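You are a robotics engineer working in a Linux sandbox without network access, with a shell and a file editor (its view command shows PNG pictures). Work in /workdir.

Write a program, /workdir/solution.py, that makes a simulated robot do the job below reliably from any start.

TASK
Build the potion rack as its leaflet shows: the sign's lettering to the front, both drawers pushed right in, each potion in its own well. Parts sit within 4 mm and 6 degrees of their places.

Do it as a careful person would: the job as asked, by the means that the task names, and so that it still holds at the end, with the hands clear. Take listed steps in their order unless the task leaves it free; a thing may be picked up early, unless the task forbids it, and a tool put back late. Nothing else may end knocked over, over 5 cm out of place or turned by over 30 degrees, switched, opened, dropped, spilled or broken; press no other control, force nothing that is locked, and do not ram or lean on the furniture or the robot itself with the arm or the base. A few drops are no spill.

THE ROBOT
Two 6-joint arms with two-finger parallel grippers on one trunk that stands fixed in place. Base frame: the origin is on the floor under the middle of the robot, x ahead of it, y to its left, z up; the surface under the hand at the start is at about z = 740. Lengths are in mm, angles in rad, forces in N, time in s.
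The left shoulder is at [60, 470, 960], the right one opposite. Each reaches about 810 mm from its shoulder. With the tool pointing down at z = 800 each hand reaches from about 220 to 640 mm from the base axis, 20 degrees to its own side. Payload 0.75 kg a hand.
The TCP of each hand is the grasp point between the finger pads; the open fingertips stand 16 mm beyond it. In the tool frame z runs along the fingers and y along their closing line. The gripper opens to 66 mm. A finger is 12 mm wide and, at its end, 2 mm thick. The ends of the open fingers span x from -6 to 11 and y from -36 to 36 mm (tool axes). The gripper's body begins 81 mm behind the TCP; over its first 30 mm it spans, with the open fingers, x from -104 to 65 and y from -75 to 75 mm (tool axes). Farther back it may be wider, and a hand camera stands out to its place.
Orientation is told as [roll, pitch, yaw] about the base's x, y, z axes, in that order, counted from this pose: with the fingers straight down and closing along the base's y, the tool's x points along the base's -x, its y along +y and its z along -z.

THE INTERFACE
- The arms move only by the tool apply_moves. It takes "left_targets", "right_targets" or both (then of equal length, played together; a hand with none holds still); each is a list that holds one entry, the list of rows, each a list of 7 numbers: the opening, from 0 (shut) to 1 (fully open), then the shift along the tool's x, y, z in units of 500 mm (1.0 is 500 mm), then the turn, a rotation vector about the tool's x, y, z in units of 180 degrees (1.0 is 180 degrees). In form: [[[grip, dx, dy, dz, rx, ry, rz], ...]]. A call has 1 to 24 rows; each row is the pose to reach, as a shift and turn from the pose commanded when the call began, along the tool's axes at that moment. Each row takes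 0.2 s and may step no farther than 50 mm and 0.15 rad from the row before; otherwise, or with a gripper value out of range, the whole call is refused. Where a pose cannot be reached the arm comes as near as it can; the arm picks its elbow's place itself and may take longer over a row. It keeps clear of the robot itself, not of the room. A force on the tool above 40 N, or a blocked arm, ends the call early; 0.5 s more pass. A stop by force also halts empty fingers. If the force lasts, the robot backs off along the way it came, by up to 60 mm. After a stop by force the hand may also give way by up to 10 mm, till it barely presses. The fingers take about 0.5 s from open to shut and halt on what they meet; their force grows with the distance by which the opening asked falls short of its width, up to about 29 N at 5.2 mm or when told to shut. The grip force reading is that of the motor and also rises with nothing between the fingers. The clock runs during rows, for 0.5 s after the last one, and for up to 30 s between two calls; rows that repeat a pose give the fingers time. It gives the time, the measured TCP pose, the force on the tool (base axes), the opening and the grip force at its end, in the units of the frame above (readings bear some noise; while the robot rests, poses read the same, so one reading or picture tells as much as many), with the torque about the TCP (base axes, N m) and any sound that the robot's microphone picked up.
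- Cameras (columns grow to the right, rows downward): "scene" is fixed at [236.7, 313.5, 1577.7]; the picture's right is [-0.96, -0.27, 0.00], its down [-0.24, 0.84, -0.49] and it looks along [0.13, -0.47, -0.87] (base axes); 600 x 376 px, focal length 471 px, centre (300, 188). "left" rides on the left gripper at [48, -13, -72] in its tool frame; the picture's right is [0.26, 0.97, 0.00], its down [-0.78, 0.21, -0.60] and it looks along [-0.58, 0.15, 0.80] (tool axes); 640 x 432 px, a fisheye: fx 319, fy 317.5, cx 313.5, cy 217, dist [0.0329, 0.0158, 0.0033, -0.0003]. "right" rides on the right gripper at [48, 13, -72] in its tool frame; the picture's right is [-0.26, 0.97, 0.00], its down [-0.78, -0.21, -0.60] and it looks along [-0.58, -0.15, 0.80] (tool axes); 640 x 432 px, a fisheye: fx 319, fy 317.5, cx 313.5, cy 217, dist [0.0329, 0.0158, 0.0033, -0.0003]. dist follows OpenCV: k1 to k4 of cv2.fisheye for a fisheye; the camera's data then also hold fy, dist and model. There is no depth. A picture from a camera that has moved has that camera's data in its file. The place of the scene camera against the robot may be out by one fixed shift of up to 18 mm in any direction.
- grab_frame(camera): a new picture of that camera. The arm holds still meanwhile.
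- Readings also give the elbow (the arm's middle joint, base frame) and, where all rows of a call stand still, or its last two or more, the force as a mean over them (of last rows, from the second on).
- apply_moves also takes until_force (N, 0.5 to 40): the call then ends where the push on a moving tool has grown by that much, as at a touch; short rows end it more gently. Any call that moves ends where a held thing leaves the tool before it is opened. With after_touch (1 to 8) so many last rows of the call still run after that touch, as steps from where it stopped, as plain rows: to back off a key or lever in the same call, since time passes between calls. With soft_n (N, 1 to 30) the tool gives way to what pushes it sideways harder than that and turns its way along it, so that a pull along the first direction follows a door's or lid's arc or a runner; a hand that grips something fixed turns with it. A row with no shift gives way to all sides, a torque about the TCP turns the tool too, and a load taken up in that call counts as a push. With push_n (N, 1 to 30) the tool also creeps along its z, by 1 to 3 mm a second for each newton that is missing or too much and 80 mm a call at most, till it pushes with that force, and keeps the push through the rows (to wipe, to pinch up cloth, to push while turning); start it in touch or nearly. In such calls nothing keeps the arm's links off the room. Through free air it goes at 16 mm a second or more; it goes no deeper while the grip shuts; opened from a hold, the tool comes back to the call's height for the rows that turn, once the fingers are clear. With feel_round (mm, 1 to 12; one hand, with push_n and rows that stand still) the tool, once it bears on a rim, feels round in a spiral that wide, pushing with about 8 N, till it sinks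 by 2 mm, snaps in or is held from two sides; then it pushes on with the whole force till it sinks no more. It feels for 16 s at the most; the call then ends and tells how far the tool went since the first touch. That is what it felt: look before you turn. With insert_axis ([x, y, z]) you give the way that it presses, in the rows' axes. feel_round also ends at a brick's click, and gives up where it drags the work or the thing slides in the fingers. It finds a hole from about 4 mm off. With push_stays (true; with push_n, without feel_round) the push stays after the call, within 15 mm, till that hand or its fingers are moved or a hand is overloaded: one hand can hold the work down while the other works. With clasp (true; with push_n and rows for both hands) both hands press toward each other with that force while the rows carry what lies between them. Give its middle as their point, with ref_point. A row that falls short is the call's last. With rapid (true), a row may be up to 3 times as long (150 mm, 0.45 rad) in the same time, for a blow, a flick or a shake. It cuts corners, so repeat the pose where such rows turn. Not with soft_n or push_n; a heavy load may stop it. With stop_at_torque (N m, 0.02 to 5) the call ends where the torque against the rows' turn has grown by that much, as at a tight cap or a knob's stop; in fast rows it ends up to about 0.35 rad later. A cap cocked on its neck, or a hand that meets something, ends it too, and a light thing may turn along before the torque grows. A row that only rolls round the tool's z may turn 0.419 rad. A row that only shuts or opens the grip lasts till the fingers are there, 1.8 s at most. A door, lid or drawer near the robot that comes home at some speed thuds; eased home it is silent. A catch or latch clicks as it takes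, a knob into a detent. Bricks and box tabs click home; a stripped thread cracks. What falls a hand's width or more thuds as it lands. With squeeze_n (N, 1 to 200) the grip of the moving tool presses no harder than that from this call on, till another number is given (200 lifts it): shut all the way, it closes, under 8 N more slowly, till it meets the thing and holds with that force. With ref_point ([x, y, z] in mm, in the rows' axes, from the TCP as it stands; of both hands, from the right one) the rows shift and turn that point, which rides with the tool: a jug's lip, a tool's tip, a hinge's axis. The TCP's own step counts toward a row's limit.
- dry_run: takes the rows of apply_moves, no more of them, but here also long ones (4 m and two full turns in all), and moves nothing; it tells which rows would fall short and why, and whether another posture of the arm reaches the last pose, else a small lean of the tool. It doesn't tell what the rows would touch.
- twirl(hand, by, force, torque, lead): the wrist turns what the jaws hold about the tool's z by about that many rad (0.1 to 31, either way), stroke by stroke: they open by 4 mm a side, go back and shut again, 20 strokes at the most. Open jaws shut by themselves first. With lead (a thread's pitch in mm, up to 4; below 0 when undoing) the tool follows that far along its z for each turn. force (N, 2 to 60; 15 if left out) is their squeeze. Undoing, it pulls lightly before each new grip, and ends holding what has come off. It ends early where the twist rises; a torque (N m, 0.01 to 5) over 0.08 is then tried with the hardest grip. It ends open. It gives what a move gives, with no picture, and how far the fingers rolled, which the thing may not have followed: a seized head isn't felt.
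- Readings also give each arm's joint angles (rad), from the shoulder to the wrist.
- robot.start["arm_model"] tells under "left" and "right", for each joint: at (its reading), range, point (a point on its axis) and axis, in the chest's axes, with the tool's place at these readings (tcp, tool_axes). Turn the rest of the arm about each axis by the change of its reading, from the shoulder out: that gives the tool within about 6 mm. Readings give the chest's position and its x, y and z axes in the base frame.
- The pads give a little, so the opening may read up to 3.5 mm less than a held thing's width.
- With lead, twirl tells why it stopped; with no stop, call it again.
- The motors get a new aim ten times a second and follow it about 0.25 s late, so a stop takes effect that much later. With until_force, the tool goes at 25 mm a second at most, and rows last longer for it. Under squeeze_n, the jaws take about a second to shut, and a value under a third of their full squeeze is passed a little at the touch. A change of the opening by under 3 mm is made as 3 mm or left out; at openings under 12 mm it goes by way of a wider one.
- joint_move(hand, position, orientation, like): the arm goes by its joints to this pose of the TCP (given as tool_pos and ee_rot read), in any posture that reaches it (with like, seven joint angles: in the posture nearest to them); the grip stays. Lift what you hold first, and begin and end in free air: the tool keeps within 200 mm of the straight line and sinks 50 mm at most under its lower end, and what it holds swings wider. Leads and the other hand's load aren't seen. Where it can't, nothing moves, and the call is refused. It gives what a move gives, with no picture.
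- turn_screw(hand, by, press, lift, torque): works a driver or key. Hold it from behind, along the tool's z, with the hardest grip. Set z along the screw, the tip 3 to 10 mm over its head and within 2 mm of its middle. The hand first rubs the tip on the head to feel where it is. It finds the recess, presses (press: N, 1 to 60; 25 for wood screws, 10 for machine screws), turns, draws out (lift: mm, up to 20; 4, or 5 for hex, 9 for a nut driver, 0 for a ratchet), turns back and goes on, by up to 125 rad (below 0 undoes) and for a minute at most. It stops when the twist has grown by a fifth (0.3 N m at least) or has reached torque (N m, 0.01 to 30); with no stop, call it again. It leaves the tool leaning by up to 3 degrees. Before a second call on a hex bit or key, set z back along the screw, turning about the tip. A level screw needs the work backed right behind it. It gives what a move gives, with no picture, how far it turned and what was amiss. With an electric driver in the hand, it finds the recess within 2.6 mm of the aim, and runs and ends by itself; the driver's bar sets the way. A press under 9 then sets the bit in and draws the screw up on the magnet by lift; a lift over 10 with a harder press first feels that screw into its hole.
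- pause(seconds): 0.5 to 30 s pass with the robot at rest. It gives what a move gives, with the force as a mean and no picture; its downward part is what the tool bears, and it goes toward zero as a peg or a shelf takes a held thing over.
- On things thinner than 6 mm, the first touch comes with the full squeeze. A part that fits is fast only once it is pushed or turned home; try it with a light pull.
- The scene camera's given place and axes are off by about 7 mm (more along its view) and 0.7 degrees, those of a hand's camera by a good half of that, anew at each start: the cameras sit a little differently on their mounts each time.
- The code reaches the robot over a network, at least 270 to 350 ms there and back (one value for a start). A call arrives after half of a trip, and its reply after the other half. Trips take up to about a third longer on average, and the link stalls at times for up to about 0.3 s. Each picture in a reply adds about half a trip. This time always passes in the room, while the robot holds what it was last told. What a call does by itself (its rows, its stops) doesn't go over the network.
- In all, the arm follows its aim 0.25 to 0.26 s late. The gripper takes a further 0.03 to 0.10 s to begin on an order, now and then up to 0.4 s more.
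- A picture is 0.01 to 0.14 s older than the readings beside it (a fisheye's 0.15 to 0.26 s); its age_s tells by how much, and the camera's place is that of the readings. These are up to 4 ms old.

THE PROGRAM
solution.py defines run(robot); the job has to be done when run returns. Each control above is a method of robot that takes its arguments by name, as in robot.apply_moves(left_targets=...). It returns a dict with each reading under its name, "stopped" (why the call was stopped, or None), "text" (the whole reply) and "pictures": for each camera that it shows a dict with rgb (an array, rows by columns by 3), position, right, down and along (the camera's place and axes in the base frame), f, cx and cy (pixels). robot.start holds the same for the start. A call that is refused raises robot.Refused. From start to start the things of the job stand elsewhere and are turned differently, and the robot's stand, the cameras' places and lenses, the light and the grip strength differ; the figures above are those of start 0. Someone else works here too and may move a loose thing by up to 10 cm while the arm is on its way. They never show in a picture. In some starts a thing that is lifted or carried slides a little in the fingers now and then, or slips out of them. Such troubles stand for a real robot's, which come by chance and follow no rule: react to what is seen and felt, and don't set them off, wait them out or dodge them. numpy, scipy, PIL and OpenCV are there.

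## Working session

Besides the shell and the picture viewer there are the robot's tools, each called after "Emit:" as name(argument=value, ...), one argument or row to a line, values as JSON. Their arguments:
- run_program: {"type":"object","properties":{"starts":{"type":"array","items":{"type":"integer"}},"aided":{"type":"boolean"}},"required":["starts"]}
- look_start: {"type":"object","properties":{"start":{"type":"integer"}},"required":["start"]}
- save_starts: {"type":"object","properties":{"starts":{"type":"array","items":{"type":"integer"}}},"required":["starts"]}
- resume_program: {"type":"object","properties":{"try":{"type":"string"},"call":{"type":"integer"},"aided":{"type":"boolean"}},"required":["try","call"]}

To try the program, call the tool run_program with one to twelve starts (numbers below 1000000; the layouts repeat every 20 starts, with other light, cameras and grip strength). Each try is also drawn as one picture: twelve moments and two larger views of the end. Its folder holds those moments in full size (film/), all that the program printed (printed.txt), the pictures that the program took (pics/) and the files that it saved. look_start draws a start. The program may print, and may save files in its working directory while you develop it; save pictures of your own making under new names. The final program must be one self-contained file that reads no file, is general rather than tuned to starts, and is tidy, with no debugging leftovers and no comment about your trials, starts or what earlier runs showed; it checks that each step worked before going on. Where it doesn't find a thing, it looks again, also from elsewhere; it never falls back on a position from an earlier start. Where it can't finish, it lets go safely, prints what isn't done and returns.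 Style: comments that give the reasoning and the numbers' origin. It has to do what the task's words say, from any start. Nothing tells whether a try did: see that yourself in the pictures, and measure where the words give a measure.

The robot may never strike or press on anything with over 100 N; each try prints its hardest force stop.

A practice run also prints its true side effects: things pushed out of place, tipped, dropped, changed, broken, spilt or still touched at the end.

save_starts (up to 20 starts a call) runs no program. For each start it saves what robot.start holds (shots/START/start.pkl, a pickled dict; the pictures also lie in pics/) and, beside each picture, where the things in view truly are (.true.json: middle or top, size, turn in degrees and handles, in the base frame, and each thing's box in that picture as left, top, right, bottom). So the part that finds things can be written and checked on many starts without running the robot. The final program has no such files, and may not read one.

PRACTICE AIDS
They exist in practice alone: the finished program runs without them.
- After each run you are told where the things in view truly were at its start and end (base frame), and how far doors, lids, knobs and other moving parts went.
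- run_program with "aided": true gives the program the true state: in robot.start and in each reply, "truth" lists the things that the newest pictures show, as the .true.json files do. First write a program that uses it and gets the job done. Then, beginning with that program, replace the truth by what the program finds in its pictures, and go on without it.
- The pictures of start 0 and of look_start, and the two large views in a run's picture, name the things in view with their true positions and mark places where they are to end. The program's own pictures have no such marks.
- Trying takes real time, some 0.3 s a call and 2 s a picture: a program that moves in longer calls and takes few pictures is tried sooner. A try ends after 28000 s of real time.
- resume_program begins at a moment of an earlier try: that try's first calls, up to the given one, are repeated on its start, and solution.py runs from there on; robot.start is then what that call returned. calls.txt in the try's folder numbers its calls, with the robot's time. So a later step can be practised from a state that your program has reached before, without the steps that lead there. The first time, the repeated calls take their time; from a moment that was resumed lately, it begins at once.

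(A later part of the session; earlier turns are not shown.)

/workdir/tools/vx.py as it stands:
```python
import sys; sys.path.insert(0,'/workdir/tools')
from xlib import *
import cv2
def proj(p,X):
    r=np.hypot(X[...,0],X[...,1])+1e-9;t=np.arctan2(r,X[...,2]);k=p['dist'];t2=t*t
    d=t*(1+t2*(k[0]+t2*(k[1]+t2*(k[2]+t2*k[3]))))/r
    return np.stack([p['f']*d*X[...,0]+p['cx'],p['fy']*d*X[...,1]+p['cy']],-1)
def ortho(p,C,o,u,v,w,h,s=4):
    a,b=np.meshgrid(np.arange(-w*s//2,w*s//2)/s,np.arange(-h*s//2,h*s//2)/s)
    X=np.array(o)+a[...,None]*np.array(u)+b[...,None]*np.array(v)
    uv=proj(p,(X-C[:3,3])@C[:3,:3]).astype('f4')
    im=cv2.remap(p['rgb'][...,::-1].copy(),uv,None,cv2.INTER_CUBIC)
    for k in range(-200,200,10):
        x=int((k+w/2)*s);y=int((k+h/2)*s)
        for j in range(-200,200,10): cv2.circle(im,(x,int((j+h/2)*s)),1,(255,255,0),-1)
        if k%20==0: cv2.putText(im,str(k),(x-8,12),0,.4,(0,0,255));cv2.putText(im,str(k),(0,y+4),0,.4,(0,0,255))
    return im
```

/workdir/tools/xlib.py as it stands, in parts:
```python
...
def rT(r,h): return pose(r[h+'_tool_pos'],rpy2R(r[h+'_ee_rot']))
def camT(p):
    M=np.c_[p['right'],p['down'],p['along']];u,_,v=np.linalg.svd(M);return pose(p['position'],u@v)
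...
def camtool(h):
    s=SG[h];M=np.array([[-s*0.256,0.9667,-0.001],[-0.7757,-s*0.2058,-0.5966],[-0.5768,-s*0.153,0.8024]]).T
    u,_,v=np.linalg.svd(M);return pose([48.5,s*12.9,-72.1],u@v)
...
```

View /workdir/tmp/a.png

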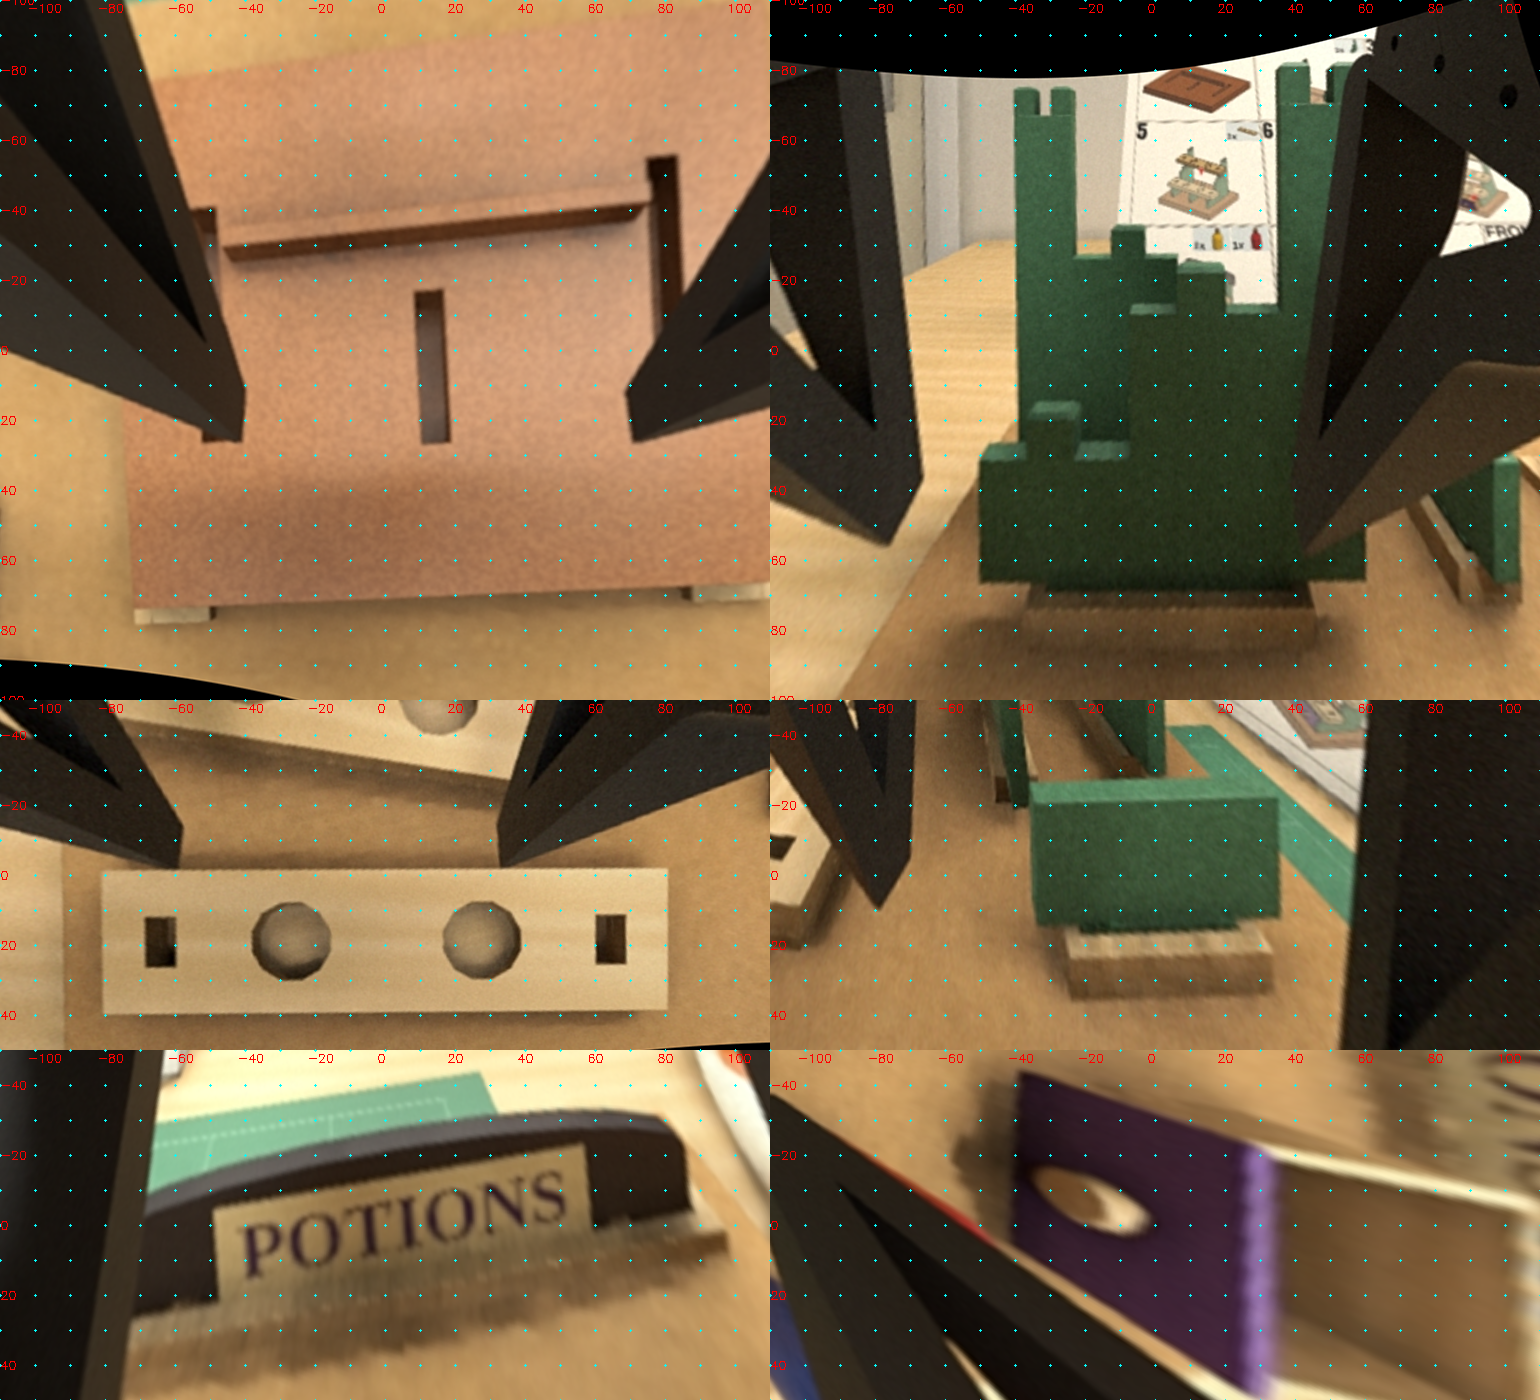

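```bash
mkdir -p /workdir/src; cd /workdir; cat > src/a_geom.py <<'E'
import itertools

import cv2
import numpy as np
from scipy.spatial.transform import Rotation

# ----------------------------------------------------------------------------
# Poses (4 x 4 matrices, mm) and the arms' kinematics
# ----------------------------------------------------------------------------

DEG = np.pi / 180
EX, EY, EZ = np.eye(3)
FINGERS_DOWN = np.diag([-1.0, 1.0, -1.0])  # the tool's axes at roll = pitch = yaw = 0


def rot(vector):
    return cv2.Rodrigues(np.asarray(vector, float))[0]


def rotvec(matrix):
    return Rotation.from_matrix(matrix).as_rotvec()


def pose(at=(0, 0, 0), axes=None):
    result = np.eye(4)
    result[:3, 3] = at
    if axes is not None:
        result[:3, :3] = axes
    return result


def shift(x=0.0, y=0.0, z=0.0):
    return pose((x, y, z))


def turn(axis, degrees):
    return pose(axes=rot(np.asarray(axis) * degrees * DEG))


def inv(a):
    return pose(-a[:3, :3].T @ a[:3, 3], a[:3, :3].T)


def apply(a, points):
    return np.asarray(points) @ a[:3, :3].T + a[:3, 3]


def from_twist(twist):
    """The pose of a shift (mm) and a rotation vector (rad)."""
    return pose(twist[:3], rot(twist[3:]))


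def to_twist(a):
    return np.concatenate([a[:3, 3], rotvec(a[:3, :3])])


def apart(a, b):
    """Distance (mm) and angle (degrees) between two poses."""
    twist = to_twist(inv(a) @ b)
    return np.linalg.norm(twist[:3]), np.linalg.norm(twist[3:]) / DEG


def between(a, b, share):
    """The pose that share of the way along the straight line from a to b."""
    return a @ from_twist(to_twist(inv(a) @ b) * share)


def unit(vectors):
    return vectors / (np.linalg.norm(vectors, axis=-1, keepdims=True) + 1e-12)


def squared_up(axes):
    """The rotation nearest to a matrix of rounded axes."""
    left, _, right = np.linalg.svd(axes)
    return left @ right


# Link lengths as they follow from the joints' points in robot.start["arm_model"].
UPPER_ARM, UPPER_ARM_KINK = np.hypot(300, 60), np.arctan2(60, 300)
FOREARM, HAND = 300.0, 199.8


class Kinematics:
    """Waist, shoulder, elbow, forearm roll, wrist pitch and wrist roll of one arm."""

    def __init__(self, model, chest):
        self.shoulder = np.asarray(chest, float) + model["point"][1]
        self.hand_sign = np.sign(model["axis"][0][2])  # the left arm is the right one's mirror image
        self.limits = np.delete(np.array(model["range"]), 2, axis=0)  # the third joint is a dummy

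    def frames(self, q):
        """The joints' points and axes (6 x 3 each) and the tool's pose."""
        sign = self.hand_sign
        waist = rot(EZ * sign * q[0])
        elbow = self.shoulder + waist @ rot(EY * (q[1] + UPPER_ARM_KINK)) @ EZ * UPPER_ARM
        forearm = waist @ rot(EY * (q[1] + q[2]))
        wrist = elbow + forearm[:, 2] * FOREARM
        rolled = forearm @ rot(EZ * sign * q[3])
        tool = rolled @ rot(EY * q[4]) @ rot(EZ * sign * q[5])
        points = np.array([self.shoulder, self.shoulder, elbow, wrist, wrist, wrist])
        axes = np.array([EZ * sign, waist[:, 1], waist[:, 1], forearm[:, 2] * sign, rolled[:, 1], tool[:, 2] * sign])
        return points, axes, pose(wrist + tool[:, 2] * HAND, tool)

    def tool(self, q):
        return self.frames(q)[2]

    def jacobian(self, q):
        """The tool's twist, in its own axes, for each joint's turn."""
        points, axes, tool = self.frames(q)
        return np.hstack([np.cross(axes, tool[:3, 3] - points) @ tool[:3, :3], axes @ tool[:3, :3]]).T

    def stretch(self, tools):
        """How far the wrist is from the shoulder; the straight arm gives 606 mm."""
        return np.linalg.norm(tools[..., :3, 3] - HAND * tools[..., :3, 2] - self.shoulder, axis=-1)

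    def joints(self, tools):
        """The elbow-up joint angles for one pose or a stack of poses."""
        wrist = tools[..., :3, 3] - HAND * tools[..., :3, 2] - self.shoulder
        heading = np.arctan2(wrist[..., 1], wrist[..., 0])
        cosine = ((wrist ** 2).sum(-1) - UPPER_ARM ** 2 - FOREARM ** 2) / (2 * UPPER_ARM * FOREARM)
        bend = np.arccos(np.clip(cosine, -1, 1))
        lean = (np.arctan2(np.hypot(wrist[..., 0], wrist[..., 1]), wrist[..., 2])
                - np.arctan2(FOREARM * np.sin(bend), UPPER_ARM + FOREARM * np.cos(bend)))
        forearm = Rotation.from_euler("ZY", np.stack([heading, lean + bend], -1)).as_matrix()
        hand = np.swapaxes(forearm, -1, -2) @ tools[..., :3, :3]
        sign = self.hand_sign
        return np.stack([sign * heading, lean - UPPER_ARM_KINK, bend + UPPER_ARM_KINK,
                         sign * np.arctan2(hand[..., 1, 2], hand[..., 0, 2]),
                         np.arccos(np.clip(hand[..., 2, 2], -1, 1)),
                         sign * np.arctan2(hand[..., 2, 1], -hand[..., 2, 0])], -1)
E
cat > src/b_shapes.py <<'E'
from a_geom import *

# ----------------------------------------------------------------------------
# Shapes of the kit and of the gripper, built from convex solids
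# ----------------------------------------------------------------------------

# Colours of faces that look up and of upright ones, as the hand cameras show them in neutral
# light. Slots and wells are drawn as flat patches of their own, darker colour.
COLOURS = {
    "board": ((200, 155, 95), (110, 75, 38)),
    "plinth": ((205, 140, 100), (100, 48, 24)),
    "slot": ((62, 32, 20), (62, 32, 20)),
    "green": ((75, 125, 90), (40, 72, 45)),
    "wood": ((230, 195, 135), (145, 105, 60)),
    "hole": ((75, 50, 25), (75, 50, 25)),
    "well": ((135, 103, 62), (135, 103, 62)),
    "purple": ((125, 80, 175), (66, 36, 88)),
    "sign": ((80, 70, 72), (50, 36, 30)),
    "label": ((200, 165, 95), (165, 125, 65)),
    "cork": ((205, 155, 105), (130, 88, 50)),
    "red potion": ((200, 45, 35), (140, 25, 15)),
    "yellow potion": ((225, 180, 25), (160, 118, 10)),
    "green potion": ((55, 150, 55), (35, 95, 25)),
    "blue potion": ((60, 100, 200), (38, 58, 120)),
    "black": ((45, 42, 40), (35, 32, 30)),
}
MATERIAL = {name: index for index, name in enumerate(COLOURS)}
PATCH = 0.02  # thickness of a flat patch: it only has to win against the face under it


def box(x, y, z, material):
    """A solid is two rings of corners, joined point by point, and a material."""
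    ring = [(x[0], y[0]), (x[1], y[0]), (x[1], y[1]), (x[0], y[1])]
    return [(*p, z[0]) for p in ring], [(*p, z[1]) for p in ring], material


def about(middle, width):
    return middle - width / 2, middle + width / 2


def cone(radii, z, material, at=(0, 0), corners=20, phase=0.0):
    angles = (np.arange(corners) + phase) * 2 * np.pi / corners
    ring = np.stack([np.cos(angles), np.sin(angles), 0 * angles], 1)
    return ring * radii[0] + (*at, z[0]), ring * radii[1] + (*at, z[1]), material


def moved(where, solid):
    return apply(where, solid[0]), apply(where, solid[1]), solid[2]


class Shape:
    """A rigid thing: its faces' planes, for rays and clearances, and sample points along its edges.

    Rough solids hide what lies behind them and are kept clear of, but their edges are not measured.
    """

    def __init__(self, solids, rough=(), spacing=3.0):
        planes, first, materials, corners, edges = [], [], [], [], []
        for index, (lower, upper, material) in enumerate([*solids, *rough]):
            count, start = len(lower), len(corners)
            points = np.vstack([lower, upper]).astype(float)
            faces = [list(range(count)), list(range(count, 2 * count))]
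            faces += [[k, (k + 1) % count, count + (k + 1) % count, count + k] for k in range(count)]
            first.append(len(planes))
            materials.append(MATERIAL[material])
            corners.extend(points)
            bordering = {}
            for face in faces:
                middle = points[face].mean(0)
                normal = unit(np.cross(points[face] - middle, np.roll(points[face], -1, 0) - middle).sum(0))
                normal *= np.sign(normal @ (middle - points.mean(0)))
                planes.append([*normal, -normal @ middle])
                for pair in zip(face, face[1:] + face[:1]):
                    bordering.setdefault(tuple(sorted(pair)), []).append(normal)
            for (a, b), normals in bordering.items() if index < len(solids) else ():
                length = np.linalg.norm(points[a] - points[b])
                samples = int(min(length / spacing, 10 + length / (3 * spacing)) + 0.5)
                edges += [(start + a, start + b, (k + 0.5) / samples, index, *normals[0], *normals[1])
                          for k in range(samples)]
        self.planes, self.first = np.array(planes), np.array(first)
        self.materials, self.corners = np.array(materials), np.array(corners)
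        self.is_rough = np.arange(len(first)) >= len(solids)
        self.low, self.high = self.corners.min(0), self.corners.max(0)
        self.middle, self.radius = (self.low + self.high) / 2, np.linalg.norm(self.high - self.low) / 2
        edges = np.array(edges).reshape(-1, 10)
        self._set_edges(edges)
        self._set_edges(edges[self._showing(edges[:, 3].astype(int))])

    def _set_edges(self, edges):
        self.edges = edges
        a, b = self.corners[edges[:, 0].astype(int)], self.corners[edges[:, 1].astype(int)]
        self.points, self.tangents = a + (b - a) * edges[:, 2:3], unit(b - a)
        self.normals = edges[:, 4:7], edges[:, 7:10]

    def _showing(self, owners):
        """Drops the seams where two solids of one material merge into a flat face."""
        first, second = self.normals
        filled = np.ones(len(owners), int)
        for a, b in (1, 1), (1, -1), (-1, 1):
            inside = self.gaps(self.points + 0.004 * (a * first + b * second)) < 0
            filled += (inside & (self.materials == self.materials[owners, None])).any(1)
        return filled % 2 == 1

    def gaps(self, points):
        """Each point's distance from each solid (never overrated); below 0 inside it."""
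        return np.maximum.reduceat(points @ self.planes[:, :3].T + self.planes[:, 3], self.first, axis=1)

    def cast(self, origin, rays):
        """The depth at which each ray enters the shape, the solid and the face's normal there."""
        slope = rays.astype(np.float32) @ self.planes[:, :3].T.astype(np.float32)
        slope[slope == 0] = 1e-9
        depth = -(self.planes[:, :3] @ origin + self.planes[:, 3]).astype(np.float32) / slope
        entries = np.where(slope < 0, depth, -np.inf)
        enter = np.maximum.reduceat(entries, self.first, axis=1)
        leave = np.minimum.reduceat(np.where(slope > 0, depth, np.inf), self.first, axis=1)
        enter[(enter > leave) | (enter < 0)] = np.inf
        solid = enter.argmin(1)
        nearest = enter[np.arange(len(rays)), solid]
        return nearest, solid, self.planes[(entries == nearest[:, None]).argmax(1), :3]


# All of the kit's measures were taken from close hand-camera pictures. Every part is described
# as it stands in the finished rack: x to the back, y to the left, z up from its lowest face.

PLAY = 0.8  # by so much slots, holes and wells are wider than what goes into them
PLATE = 8.0  # thickness of the sides and the divider
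PLINTH_TOP = 20.0
SIDE_Y, WELL_Y = 66.0, 28.0


def plinth_solids(top=PLINTH_TOP, side_y=SIDE_Y, width=PLATE + PLAY, slot0=-38.4, slot1=38.4, mid0=-34.4, mid1=10.4,
                  rib0=24.0, rib1=30.0, rib_y=60.0):
    patch = top, top + PATCH
    return [box((-80, 80), (-95, 95), (0, top), "plinth"),
            box((rib0, rib1), (-rib_y, rib_y), (top, 30), "plinth"),
            box((mid0, mid1), about(0, width), patch, "slot"),
            *(box((slot0, slot1), about(y, width), patch, "slot") for y in (-side_y, side_y))]


def side_solids(tab0=-38.0, tab1=38.0, foot=16.0, low=51.0, high=92.0, step=-13.0, post=30.0, peg0=-35.0, peg1=8.0,
                peg=14.0, peg_h=12.0, fork=43.0, fork_w=6.8, fork_z=152.0, plate=PLATE):
    y = about(0, plate)
    return [box((tab0, tab1), y, (0, foot), "green"),
            box((-56, step), y, (foot, low), "green"),
            box((step, post), y, (foot, high), "green"),
            box((post, 56), y, (foot, fork_z), "green"),
            box(about(peg0, peg), y, (low, low + peg_h), "green"),
            box(about(peg1, peg), y, (high, high + peg_h), "green"),
            box((post, fork - fork_w / 2), y, (fork_z, 164), "green"),
            box((fork + fork_w / 2, 56), y, (fork_z, 164), "green")]


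def divider_solids(tab0=-22.0, tab1=22.0, foot=16.0, top=49.0, plate=PLATE):
    y = about(0, plate)
    return [box((tab0, tab1), y, (0, foot), "green"), box((-35, 35), y, (foot, top), "green")]


def tread_solids(hole_y=SIDE_Y, hole_l=14.8, hole_w=8.8, well_y=WELL_Y, well_r=11.8):
    patch = 14, 14 + PATCH
    return [box((-21, 21), (-83, 83), (0, 14), "wood"),
            *(box(about(0, hole_l), about(y, hole_w), patch, "hole") for y in (-hole_y, hole_y)),
            *(cone((well_r, well_r), patch, "well", (0, y), 12) for y in (-well_y, well_y))]


def sign_solids(end=24.0, z1=31.0, z2=36.5, z3=39.2, label_y=55.0, label0=6.0, label1=32.0):
    arch = [(88, 0), (88, end), (78, z1), (52, z2), (26, z3), (0, 40)]
    outline = arch + [(-y, z) for y, z in arch[-2::-1]]
    return [([(-3, y, z) for y, z in outline], [(3, y, z) for y, z in outline], "sign"),
            box((-3 - PATCH, -3), (-label_y, label_y), (label0, label1), "label")]


def drawer_solids(back=42.5, half=26.0, wall=3.0, rim=30.0, front0=-28.5, front1=-23.5, front_y=28.5, front_z=34.0,
                  knob=-42.5, neck=-35.5, knob_r=6.0, neck_r=3.5, knob_z=17.0, floor=3.0):
    forward = shift(z=knob_z) @ turn(EY, 90)
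    return [box((front1, back), (-half, wall - half), (0, rim), "wood"),
            box((front1, back), (half - wall, half), (0, rim), "wood"),
            box((back - wall, back), (wall - half, half - wall), (0, rim), "wood"),
            box((front0, front1), (-front_y, front_y), (0, front_z), "purple"),
            moved(forward, cone((knob_r, knob_r), (knob, neck), "wood", corners=14)),
            moved(forward, cone((neck_r, neck_r), (neck, front0), "wood", corners=12)),
            box((front1, back - wall), (wall - half, half - wall), (0, floor), "well")]


def potion_solids(name, body=11.0, belly=28.0, r1=9.3, z1=33.0, neck=4.8, z2=37.5, z3=44.0, cork=4.6):
    return [cone((body, body), (0, belly), name), cone((body, r1), (belly, z1), name),
            cone((r1, neck), (z1, z2), name), cone((neck, neck), (z2, z3), name, corners=10),
            cone((cork, cork), (z3, 50), "cork", corners=10)]


def board_solids(thick=6.0, x0=-175.0, x1=125.0, y0=-330.0, y1=330.0):
    return [box((x0, x1), (y0, y1), (-thick, 0), "board")]
E
cat > tmp/t.py <<'E'
from vx import *
# finger outline: back-project onto inner face plane
D=pickle.load(open('runs/004_start11/data.pkl','rb'));ps=D['pics']
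out=[]
for i,h in ((1,'left'),(23,'right')):
    C=camtool(h)
    for y in (-34,34):
        out.append(ortho(ps[i]['p'],C,[0,y,-30],[1,0,0],[0,0,1],100,110,4))
p=ps[14];Tl=rT(p['r'],'left');C=inv(Tl)@camT(p['p'])
a=ortho(p['p'],C,[0,0,-100],[1,0,0],[0,0,1],320,300,2.5)
p=ps[18];Tl=rT(p['r'],'left');C=inv(Tl)@camT(p['p'])
b=ortho(p['p'],C,[0,0,-100],[0,1,0],[0,0,1],320,300,2.5)
cv2.imwrite('tmp/a.png',np.vstack([np.hstack(out),np.hstack([a,b])]))
E
./py tmp/t.py
```

```text
(no output)
```

View /workdir/tmp/a.png

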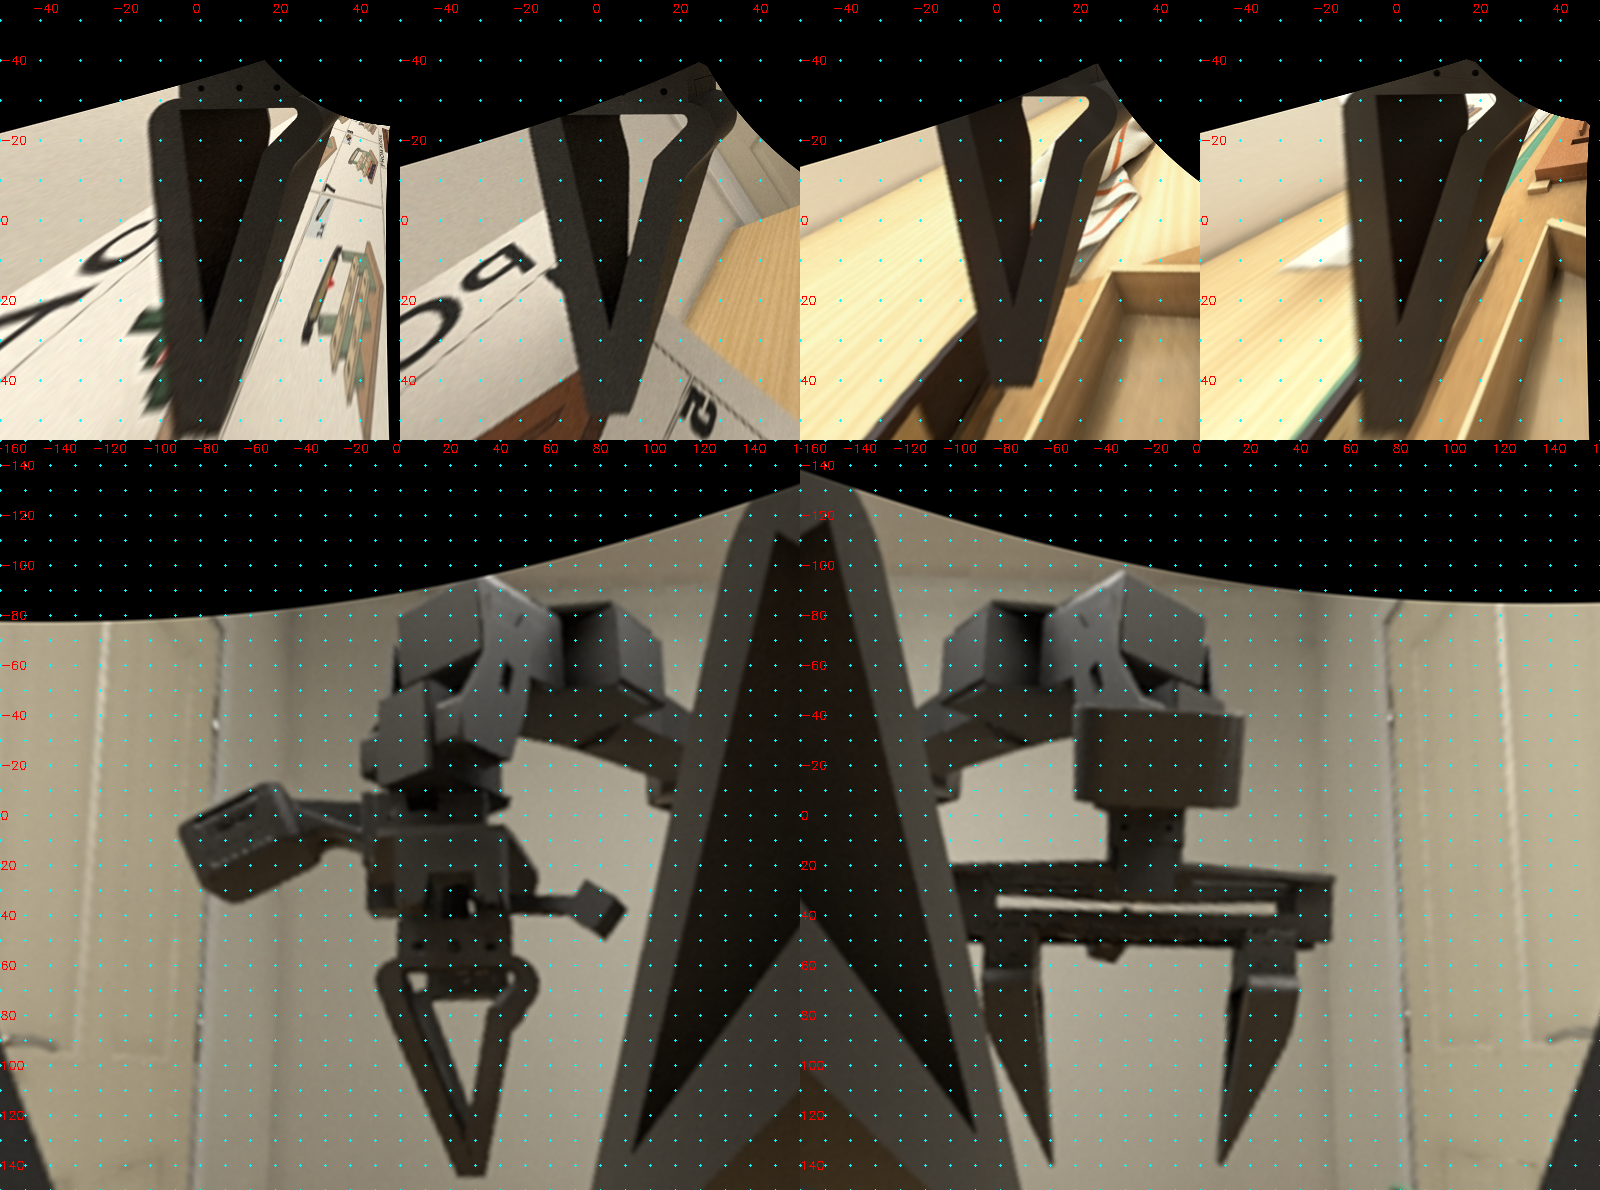

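```bash
cd /workdir; cat >> src/b_shapes.py <<'E'


def finger_solids(a0=-4.0, a1=8.0, tip=16.0, i0=1.0, o0=3.0, b0=-14.0, b1=16.0, i1=3.5, o1=17.0, side=1):
    """One finger in the tool's frame with the gripper shut: the measured wedge and the rough rest."""
    def ring(x, y, z):
        return [(a, side * b, c) for a, b, c in box(x, y, (z, z), "black")[0]]

    end, middle = ring((a0, a1), (i0, o0), tip), ring((b0, b1), (i1, o1), -20)
    knuckle = ring((-27, 27), (5, 27), -50)
    return [(end, middle, "black")], [(middle, knuckle, "black"),
                                      (ring((-31, 33), (5, 29), -50), ring((-31, 33), (5, 29), -81), "black")]


def palm_solids(hand_sign):
    """Crossbar, wrist, the large camera block and the small camera, in the tool's frame."""
    return [box((-36, 26), (-75, 75), (-112, -81), "black"),
            box((-36, 32), (-30, 30), (-225, -112), "black"),
            box((-106, -36), (-34, 34), (-138, -86), "black"),
            box((26, 66), about(13 * hand_sign, 26), (-98, -70), "black")]
E
cat > src/c_vision.py <<'E'
from b_shapes import *

# ----------------------------------------------------------------------------
# Fitting the shapes to pictures
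# ----------------------------------------------------------------------------


def spread(mm, degrees):
    """The covariance of a twist from its standard deviations."""
    return np.diag(np.concatenate([np.ones(3) * mm, np.ones(3) * degrees * DEG]) ** 2)


class Body:
    """A frame that rides on its parent (or stands in the base frame), perhaps with a shape.

    doubt is the covariance of its pose, as a twist in its own axes; None holds it fixed.
    """

    def __init__(self, name, local, shape=None, parent=None, doubt=None):
        self.name, self.local, self.shape, self.parent, self.doubt = name, local, shape, parent, doubt

    @property
    def pose(self):
        return self.local if self.parent is None else self.parent.pose @ self.local

    def put(self, where, parent, doubt):
        self.local = where if parent is None else inv(parent.pose) @ where
        self.parent, self.doubt = parent, doubt

    def chain(self):
        return [self] + ([] if self.parent is None else self.parent.chain())


def tones(rgb):
    """Log brightness and two log colour ratios: light and colour cast only shift them."""
    red, green, blue = np.moveaxis(np.log(np.asarray(rgb, np.float32) + 10), -1, 0)
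    return np.stack([(red + green + blue) / 3, red - green, green - blue], -1)


TONES = tones(list(COLOURS.values()))  # material, (facing up, upright), tone
TONE_SPREAD = np.array([[0.22, 0.07, 0.10], [0.38, 0.13, 0.20]])  # upright faces take on the colours round them
TONE_SLACK = np.array([2.2 if "potion" in name else 1.5 if name in ("slot", "hole", "well", "purple") else 1.0
                       for name in COLOURS])


def expected_tones(materials, upward):
    share = np.clip(upward, 0, 1)[:, None]
    mean = TONES[materials, 0] * share + TONES[materials, 1] * (1 - share)
    return mean, (TONE_SPREAD[0] * share + TONE_SPREAD[1] * (1 - share)) * TONE_SLACK[materials, None]


def likeness(tone, mean, deviation):
    """1 for the expected colour, falling off slowly enough to forgive shadows and gloss."""
    return 1 / (1 + (((tone - mean) / deviation) ** 2).sum(-1) / 9) ** 2


class View:
    """One picture with its lens and the body of its camera (x right, y down, z along)."""

    def __init__(self, picture, camera, cast=(0, 0, 0)):
        self.camera, self.cast = camera, np.array(cast, float)
        self.rgb = cv2.GaussianBlur(np.asarray(picture["rgb"], np.float32), (0, 0), 0.6)
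        self.focal = np.array([picture["f"], picture.get("fy", picture["f"])])
        self.centre = np.array([picture["cx"], picture["cy"]])
        self.bend = np.array([1, *picture["dist"]]) if picture.get("model") == "fisheye" else None
        self.size = np.array(self.rgb.shape[1::-1])

    def _radius(self, angle):
        if self.bend is None:
            return np.tan(np.minimum(angle, 1.5))
        return angle * np.polyval(self.bend[::-1], angle ** 2)

    def project(self, points):
        """Pixels of points that are given in the camera's frame."""
        off_axis = np.hypot(points[..., 0], points[..., 1]) + 1e-9
        scale = self._radius(np.arctan2(off_axis, points[..., 2])) / off_axis
        return points[..., :2] * scale[..., None] * self.focal + self.centre

    def pixels(self, points):
        return self.project(apply(inv(self.camera.pose), points))

    def rays(self, pixels):
        """Unit rays through pixels, in the base frame."""
        flat = (pixels - self.centre) / self.focal
        radius = np.linalg.norm(flat, axis=-1, keepdims=True) + 1e-9
        angles = np.linspace(0, 1.45, 600)
        angle = np.interp(radius, self._radius(angles), angles)
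        return np.concatenate([flat / radius * np.sin(angle), np.cos(angle)], -1) @ self.camera.pose[:3, :3].T

    def shows(self, pixels, border=4):
        """The fisheye's corners are black beyond 1.13 focal lengths from the centre."""
        inside = ((pixels > border) & (pixels < self.size - 1 - border)).all(-1)
        return inside & (np.linalg.norm((pixels - self.centre) / self.focal, axis=-1) < 1.11)

    def sample(self, pixels):
        grid = np.asarray(pixels, np.float32).reshape(-1, pixels.shape[-2], 2)
        colours = cv2.remap(self.rgb, grid, None, cv2.INTER_LINEAR, borderMode=cv2.BORDER_REPLICATE)
        return colours.reshape(*pixels.shape[:-1], 3)

    def render(self, bodies, pixels):
        """What the model shows at pixels: depth, body, material, upward part of the normal, roughness."""
        rays, eye = self.rays(pixels), self.camera.pose[:3, 3]
        depth, upward = np.full(len(rays), np.inf), np.zeros(len(rays))
        owner, material, rough = np.full(len(rays), -1), np.full(len(rays), -1), np.zeros(len(rays), bool)
        for index, body in enumerate(bodies):
            where, shape = body.pose, body.shape
            to_middle = apply(where, shape.middle) - eye
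            slack = to_middle @ to_middle - shape.radius ** 2
            near = np.flatnonzero(rays @ to_middle > (np.sqrt(slack) if slack > 0 else -np.inf))
            if len(near):
                reach, solid, normal = shape.cast(apply(inv(where), eye), rays[near] @ where[:3, :3])
                nearer = reach < depth[near]
                near, solid = near[nearer], solid[nearer]
                depth[near], owner[near], upward[near] = reach[nearer], index, normal[nearer] @ where[2, :3]
                material[near], rough[near] = shape.materials[solid], shape.is_rough[solid]
        return depth, owner, material, upward, rough


class Edges:
    """The model's edge points that a view should show, and the colours expected on their two sides."""

    BESIDE = 2.0  # px: far enough from an edge to be clear of its blur

    def __init__(self, view, bodies, measured):
        self.view, self.bodies = view, bodies
        eye = view.camera.pose[:3, 3]
        found = []
        for index, body in enumerate(bodies):
            if body in measured:
                shape, where = body.shape, body.pose
                to_eye = apply(inv(where), eye) - shape.points
                first, second = ((normal * to_eye).sum(1) > 0 for normal in shape.normals)
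                crease = (shape.normals[0] * shape.normals[1]).sum(1) < 0.6
                keep = np.flatnonzero((first != second) | (first & crease))
                found.append(np.column_stack([np.full(len(keep), index), keep, apply(where, shape.points[keep]),
                                              shape.tangents[keep] @ where[:3, :3].T]))
        found = np.vstack(found)
        pixels = view.pixels(found[:, 2:5])
        along = view.pixels(found[:, 2:5] + 0.1 * found[:, 5:]) - pixels
        # Points closer together than a pixel, or off the picture, tell nothing.
        keep = view.shows(pixels) & (np.linalg.norm(along, axis=1) > 0.03)
        found, pixels, along = found[keep], pixels[keep], unit(along[keep])
        across = along[:, ::-1] * (1, -1)

        offsets = np.array([-self.BESIDE - 0.6, -0.25, 0.25, self.BESIDE + 0.6])
        beside = pixels + offsets[:, None, None] * across
        depth, _, material, upward, rough = (a.reshape(4, -1) for a in view.render(bodies, beside.reshape(-1, 2)))
        mean, deviation = (a.reshape(4, -1, 3) for a in expected_tones(material.ravel(), upward.ravel()))
        known = material >= 0
        mean[~known] = 0
        # An edge counts where it is in plain sight, has some contrast, and no second edge runs close by.
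        step = np.linalg.norm((mean[2] - mean[1]) / TONE_SPREAD[0], axis=1)
        other = np.linalg.norm((mean[[0, 3]] - mean[[1, 2]]) / TONE_SPREAD[0], axis=2).max(0)
        distance = np.linalg.norm(found[:, 2:5] - eye, axis=1)
        keep = (depth[1:3].max(0) > distance - 1.5) & ~rough.any(0) & (step > 1) & (other < 0.5 * step)
        keep &= np.abs(depth[1:3] - distance).min(0) < 6
        self.owner, self.index = found[keep, 0].astype(int), found[keep, 1].astype(int)
        self.pixels, self.along, self.across = pixels[keep], along[keep], across[keep]
        self.mean, self.deviation, self.known = mean[::3, keep], deviation[::3, keep], known[::3, keep]
        self.material, self.upward = material[::3, keep], upward[::3, keep]

    def points(self):
        points = np.zeros((len(self.owner), 3))
        for index in np.unique(self.owner):
            body, mine = self.bodies[index], self.owner == index
            points[mine] = apply(body.pose, body.shape.points[self.index[mine]])
        return points

    def offsets(self):
        """How far across the edge each point has moved since it was first projected, in px."""
        return ((self.view.pixels(self.points()) - self.pixels) * self.across).sum(1)

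    def jacobian(self, unknowns):
        """The offsets' change with the twists of the unknown bodies."""
        points, view = self.points(), self.view
        gradient = ((view.pixels(points + 0.01 * np.eye(3)[:, None]) - view.pixels(points)) * self.across).sum(2).T * 100
        result = np.zeros((len(points), 6 * len(unknowns)))
        for column, unknown in enumerate(unknowns):
            carries = np.array([unknown in body.chain() for body in self.bodies])[self.owner]
            sign = carries[:, None] - float(unknown in view.camera.chain())
            where = unknown.pose
            twist = np.hstack([gradient @ where[:3, :3], np.cross(points - where[:3, 3], gradient) @ where[:3, :3]])
            result[:, 6 * column:6 * column + 6] = sign * twist
        return result

    def search(self, reach):
        """Scores every half pixel within reach of each point as the place of its edge."""
        pad = int(2 * self.BESIDE)
        steps = np.arange(-2 * reach - pad, 2 * reach + pad + 1) / 2
        line = self.pixels[:, None] + steps[:, None] * self.across[:, None]
        colours = sum(self.view.sample(line + k * self.along[:, None]) for k in (-1.2, 0, 1.2)) / 3
        tone = tones(colours) - self.view.cast
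        sides = tone[:, :-2 * pad], tone[:, 2 * pad:]
        score = 1.0
        for own, other in (0, 1), (1, 0):
            # Against an unknown background, any colour will do but the thing's own.
            fits = likeness(sides[own], self.mean[own][:, None], self.deviation[own][:, None])
            differs = 1 - 0.8 * likeness(sides[own], sides[other], 2 * TONE_SPREAD[0])
            score = score * np.where(self.known[own][:, None], fits, differs)
        seen, wanted = (sides[1] - sides[0]) / TONE_SPREAD[0], (self.mean[1] - self.mean[0]) / TONE_SPREAD[0]
        agree = np.clip((unit(seen) * unit(wanted)[:, None]).sum(2), 0, 1)
        strength = (seen ** 2).sum(2)
        score = np.sqrt(score) * np.where(self.known.all(0)[:, None], agree, 1) * strength / (strength + 0.5)

        # The edge itself is where the colour changes fastest.
        change = colours[:, pad + 2:2 - pad] - colours[:, pad - 2:-pad - 2]
        slope = np.linalg.norm(change, axis=2)
        before, here, after = slope[:, :-2], slope[:, 1:-1], slope[:, 2:]
        peak = (here > before) & (here >= after) & self.view.shows(line[:, pad + 1:-pad - 1])
        self.places = steps[pad + 1:-pad - 1] + 0.25 * (after - before) / np.maximum(2 * here - before - after, 1e-6)
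        self.scores = np.where(peak, score[:, 1:-1], 0)
        self.sides = [side[:, 1:-1] for side in sides]

    def match(self, offsets, blur):
        """The best candidate near each offset: its place, its weight and its index."""
        weight = self.scores * np.exp(-0.5 * np.minimum(((self.places - offsets[:, None]) / blur) ** 2, 50))
        best = weight.argmax(1)
        rows = np.arange(len(best))
        return self.places[rows, best], weight[rows, best] / (weight[rows, best] + 0.15), best

    def worth(self, blur):
        """A table of what it is worth to move each point by each half-pixel step."""
        kernel = np.exp(-0.5 * (np.arange(-int(6 * blur), int(6 * blur) + 1) / (2 * blur)) ** 2)
        return np.log1p(np.minimum(cv2.filter2D(self.scores, -1, kernel[None], borderType=cv2.BORDER_CONSTANT), 1) / 0.3)

    def balance(self):
        """Learns the picture's brightness and colour cast from the faces beside well-matched edges."""
        _, weight, best = self.match(self.offsets(), 1.0)
        seen = np.stack([side[np.arange(len(best)), best] for side in self.sides])
        use = self.known & (self.upward > 0.7) & (weight > 0.4) & (TONE_SLACK[self.material] == 1)
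        use &= self.material != MATERIAL["black"]
        if use.sum() > 30:
            self.view.cast += np.median((seen - self.mean)[use], axis=0)


class Fit:
    """Moves the doubtful bodies until the model's edges lie on those of the pictures."""

    NOISE = 1.0  # px; neighbouring points err alike, so this is several times one point's scatter

    def __init__(self, views, bodies, measured):
        self.views, self.bodies, self.measured = views, bodies, measured
        chains = [link for body in [*measured, *(view.camera for view in views)] for link in body.chain()]
        self.unknowns = [body for body in dict.fromkeys(chains) if body.doubt is not None]
        self.priors = [body.local.copy() for body in self.unknowns]
        size = 6 * len(self.unknowns)
        self.prior_doubt = np.zeros((size, size))
        for k, body in enumerate(self.unknowns):
            self.prior_doubt[6 * k:6 * k + 6, 6 * k:6 * k + 6] = body.doubt + spread(1e-3, 1e-3)
        self.prior_weight = np.linalg.inv(self.prior_doubt)
        self.doubt = self.prior_doubt
        self.random = np.random.default_rng(0)

    def run(self):
        reach = self._look(self.prior_doubt)
        if reach > 5:
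            self._explore(self.prior_doubt, reach)
            self._look(reach=max(6, reach // 3))
            self._explore(self.prior_doubt / 9, max(6, reach // 3))
        self._settle(3.0, 2.0, 1.5, 1.0)
        for edges in self.edges:
            edges.balance()
        self._look(reach=5)
        self._settle(1.5, 1.0, 0.8, 0.7)
        return self

    def undo(self):
        for body, prior in zip(self.unknowns, self.priors):
            body.local = prior.copy()

    def _departure(self):
        return np.concatenate([to_twist(inv(prior) @ body.local) for body, prior in zip(self.unknowns, self.priors)])

    def _move(self, step):
        for k, body in enumerate(self.unknowns):
            body.local = body.local @ from_twist(step[6 * k:6 * k + 6])

    def _look(self, doubt=None, reach=None):
        self.edges = [Edges(view, self.bodies, self.measured) for view in self.views]
        self.edges = [edges for edges in self.edges if len(edges.owner)]
        if reach is None:
            jacobians = [edges.jacobian(self.unknowns) for edges in self.edges]
            wander = np.concatenate([np.sqrt(((j @ doubt) * j).sum(1)) for j in jacobians] + [[1.0]])
            reach = int(np.clip(3 * np.percentile(wander, 90), 5, 60))
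        for edges in self.edges:
            edges.search(reach)
        return reach

    def _explore(self, doubt, reach):
        """Cross-entropy search, which does not get caught on the nearest edge as the fine fit would."""
        if not self.edges:
            return
        jacobian = np.vstack([edges.jacobian(self.unknowns) for edges in self.edges])
        rows = np.unique(np.linspace(0, len(jacobian) - 1, 500).astype(int))
        jacobian, departure = jacobian[rows], self._departure()
        mean = np.zeros(len(doubt))
        for blur in np.geomspace(max(reach / 8, 1.5), 1.2, 4):
            table = np.vstack([edges.worth(blur) for edges in self.edges])[rows]
            table[:, [0, -1]] = 0
            for _ in range(3):
                steps = mean + self.random.standard_normal((700, len(mean))) @ np.linalg.cholesky(doubt).T
                columns = np.clip(2 * steps @ jacobian.T + table.shape[1] / 2, 0, table.shape[1] - 1).astype(int)
                total = departure + steps
                value = table[np.arange(len(rows)), columns].sum(1) - ((total @ self.prior_weight) * total).sum(1)
                best = steps[np.argsort(-value)[:50]]
                doubt = 0.75 * (best - mean).T @ (best - mean) / len(best) + 0.2 * doubt
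                mean = best.mean(0)
        self._move(mean)

    def _settle(self, *blurs):
        for blur in blurs:
            normal, pull = self.prior_weight.copy(), -self.prior_weight @ self._departure()
            for edges in self.edges:
                offsets, jacobian = edges.offsets(), edges.jacobian(self.unknowns)
                places, weight, _ = edges.match(offsets, blur)
                weighted = jacobian.T * weight / self.NOISE ** 2
                normal += weighted @ jacobian
                pull += weighted @ (places - offsets)
            self.doubt = np.linalg.inv(normal)
            self._move(self.doubt @ pull)

    def support(self, *bodies):
        """How many of these bodies' edge points should show, and the share that was found in place."""
        found = [np.zeros(0, bool)]
        for edges in self.edges:
            mine = np.isin(edges.owner, [self.bodies.index(body) for body in bodies if body in self.bodies])
            found.append(edges.match(edges.offsets(), 0.8)[1][mine] > 0.45)
        found = np.concatenate(found)
        return len(found), found.sum() / max(len(found), 1)

    def doubt_of(self, body):
        k = 6 * self.unknowns.index(body)
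        return self.doubt[k:k + 6, k:k + 6]
E
cat > tools/dv.py <<'E'
import sys; sys.path.insert(0,'/workdir/src')
from c_vision import *
import pickle,json,time
np.set_printoptions(precision=2,suppress=True,linewidth=170)
def draw(view,edges=None,scale=1.5,flip=True):
    im=cv2.resize(np.clip(view.rgb[...,::-1],0,255).astype('u1'),None,fx=scale,fy=scale,interpolation=cv2.INTER_CUBIC)
    if edges is not None and len(edges.owner):
        off=edges.offsets();pl,w,_=edges.match(off,0.8)
        for p,ww in zip(edges.pixels+off[:,None]*edges.across,w):
            cv2.circle(im,tuple(((p+.5)*scale*16-8).astype(int)),16,(255,255,0) if ww>0.45 else (255,0,255),-1,cv2.LINE_AA,4)
    return im[::-1,::-1].copy() if flip and view.bend is not None else im
def grid(ims,cols,path):
    ims=list(ims);H=max(i.shape[0] for i in ims);W=max(i.shape[1] for i in ims)
    ims=[np.pad(i,((0,H-i.shape[0]),(0,W-i.shape[1]),(0,0))) for i in ims]
    while len(ims)%cols: ims.append(ims[0]*0)
    cv2.imwrite(path,np.vstack([np.hstack(ims[i:i+cols]) for i in range(0,len(ims),cols)]))
def camT(p): return pose(p['position'],squared_up(np.c_[p['right'],p['down'],p['along']]))
def mount(s):
    return pose([48.5,s*12.9,-72.1],squared_up(np.array([[-s*0.256,0.9667,-0.001],[-0.7757,-s*0.2058,-0.5966],[-0.5768,-s*0.153,0.8024]]).T))
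SG={'left':-1,'right':1}
MAKE={'stepped side':side_solids,'drawer divider':divider_solids,'bottle tread':tread_solids,'herb drawer':drawer_solids,'potions sign':sign_solids,'potion rack plinth':plinth_solids}
for c in ('red','green','blue','yellow'): MAKE[c+' potion']=(lambda n:(lambda **k:potion_solids(n,**k)))(c+' potion')
def truthpose(t): return shift(t['centre'][0],t['centre'][1],t['foot_top_z'][0])@turn(EZ,t['yaw']+90)
E
cat > tmp/t.py <<'E'
from dv import *
# finger fit on start pictures
F={s:Shape(*finger_solids(side=s),spacing=1.5) for s in (-1,1)}
ims=[]
for st in (0,4,9):
  d=pickle.load(open(f'shots/{st}/start.pkl','rb'))
  for h in SG:
    hand=Body('hand',camT(d['pictures'][h])@inv(mount(SG[h])))
    cam=Body('cam',mount(SG[h]),None,hand,spread(3,.4))
    fs=[Body('f',shift(y=33*s),F[s],hand) for s in (-1,1)]
    v=View(d['pictures'][h],cam);t=time.time()
    f=Fit([v],fs,fs).run()
    print(st,h,to_twist(inv(mount(SG[h]))@cam.local)*[1,1,1,57,57,57],f.support(*fs),time.time()-t)
    ims.append(draw(v,f.edges[0],1))
grid(ims,2,'tmp/a.png')
E
./py tmp/t.py
```

```text
0 left [ 0.81 -0.92 -4.06 -0.15 -0.31  0.02] (89, np.float64(0.9101123595505618)) 0.07163286209106445
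0 right [ 2.11  0.1   0.71 -0.51  0.76  0.56] (89, np.float64(0.8539325842696629)) 0.05523371696472168
4 left [-0.7   0.94 -2.95 -0.43 -0.46 -0.17] (89, np.float64(0.8426966292134831)) 0.06648826599121094
4 right [ 0.47 -1.3  -2.16 -0.31  0.6   0.1 ] (89, np.float64(0.8764044943820225)) 0.036482810974121094
9 left [ 1.51  2.77  5.11 -0.52 -0.51 -0.26] (89, np.float64(0.8539325842696629)) 0.04448962211608887
9 right [-1.44 -0.03  5.18 -0.48  0.42  0.21] (89, np.float64(0.8426966292134831)) 0.026295185089111328
```

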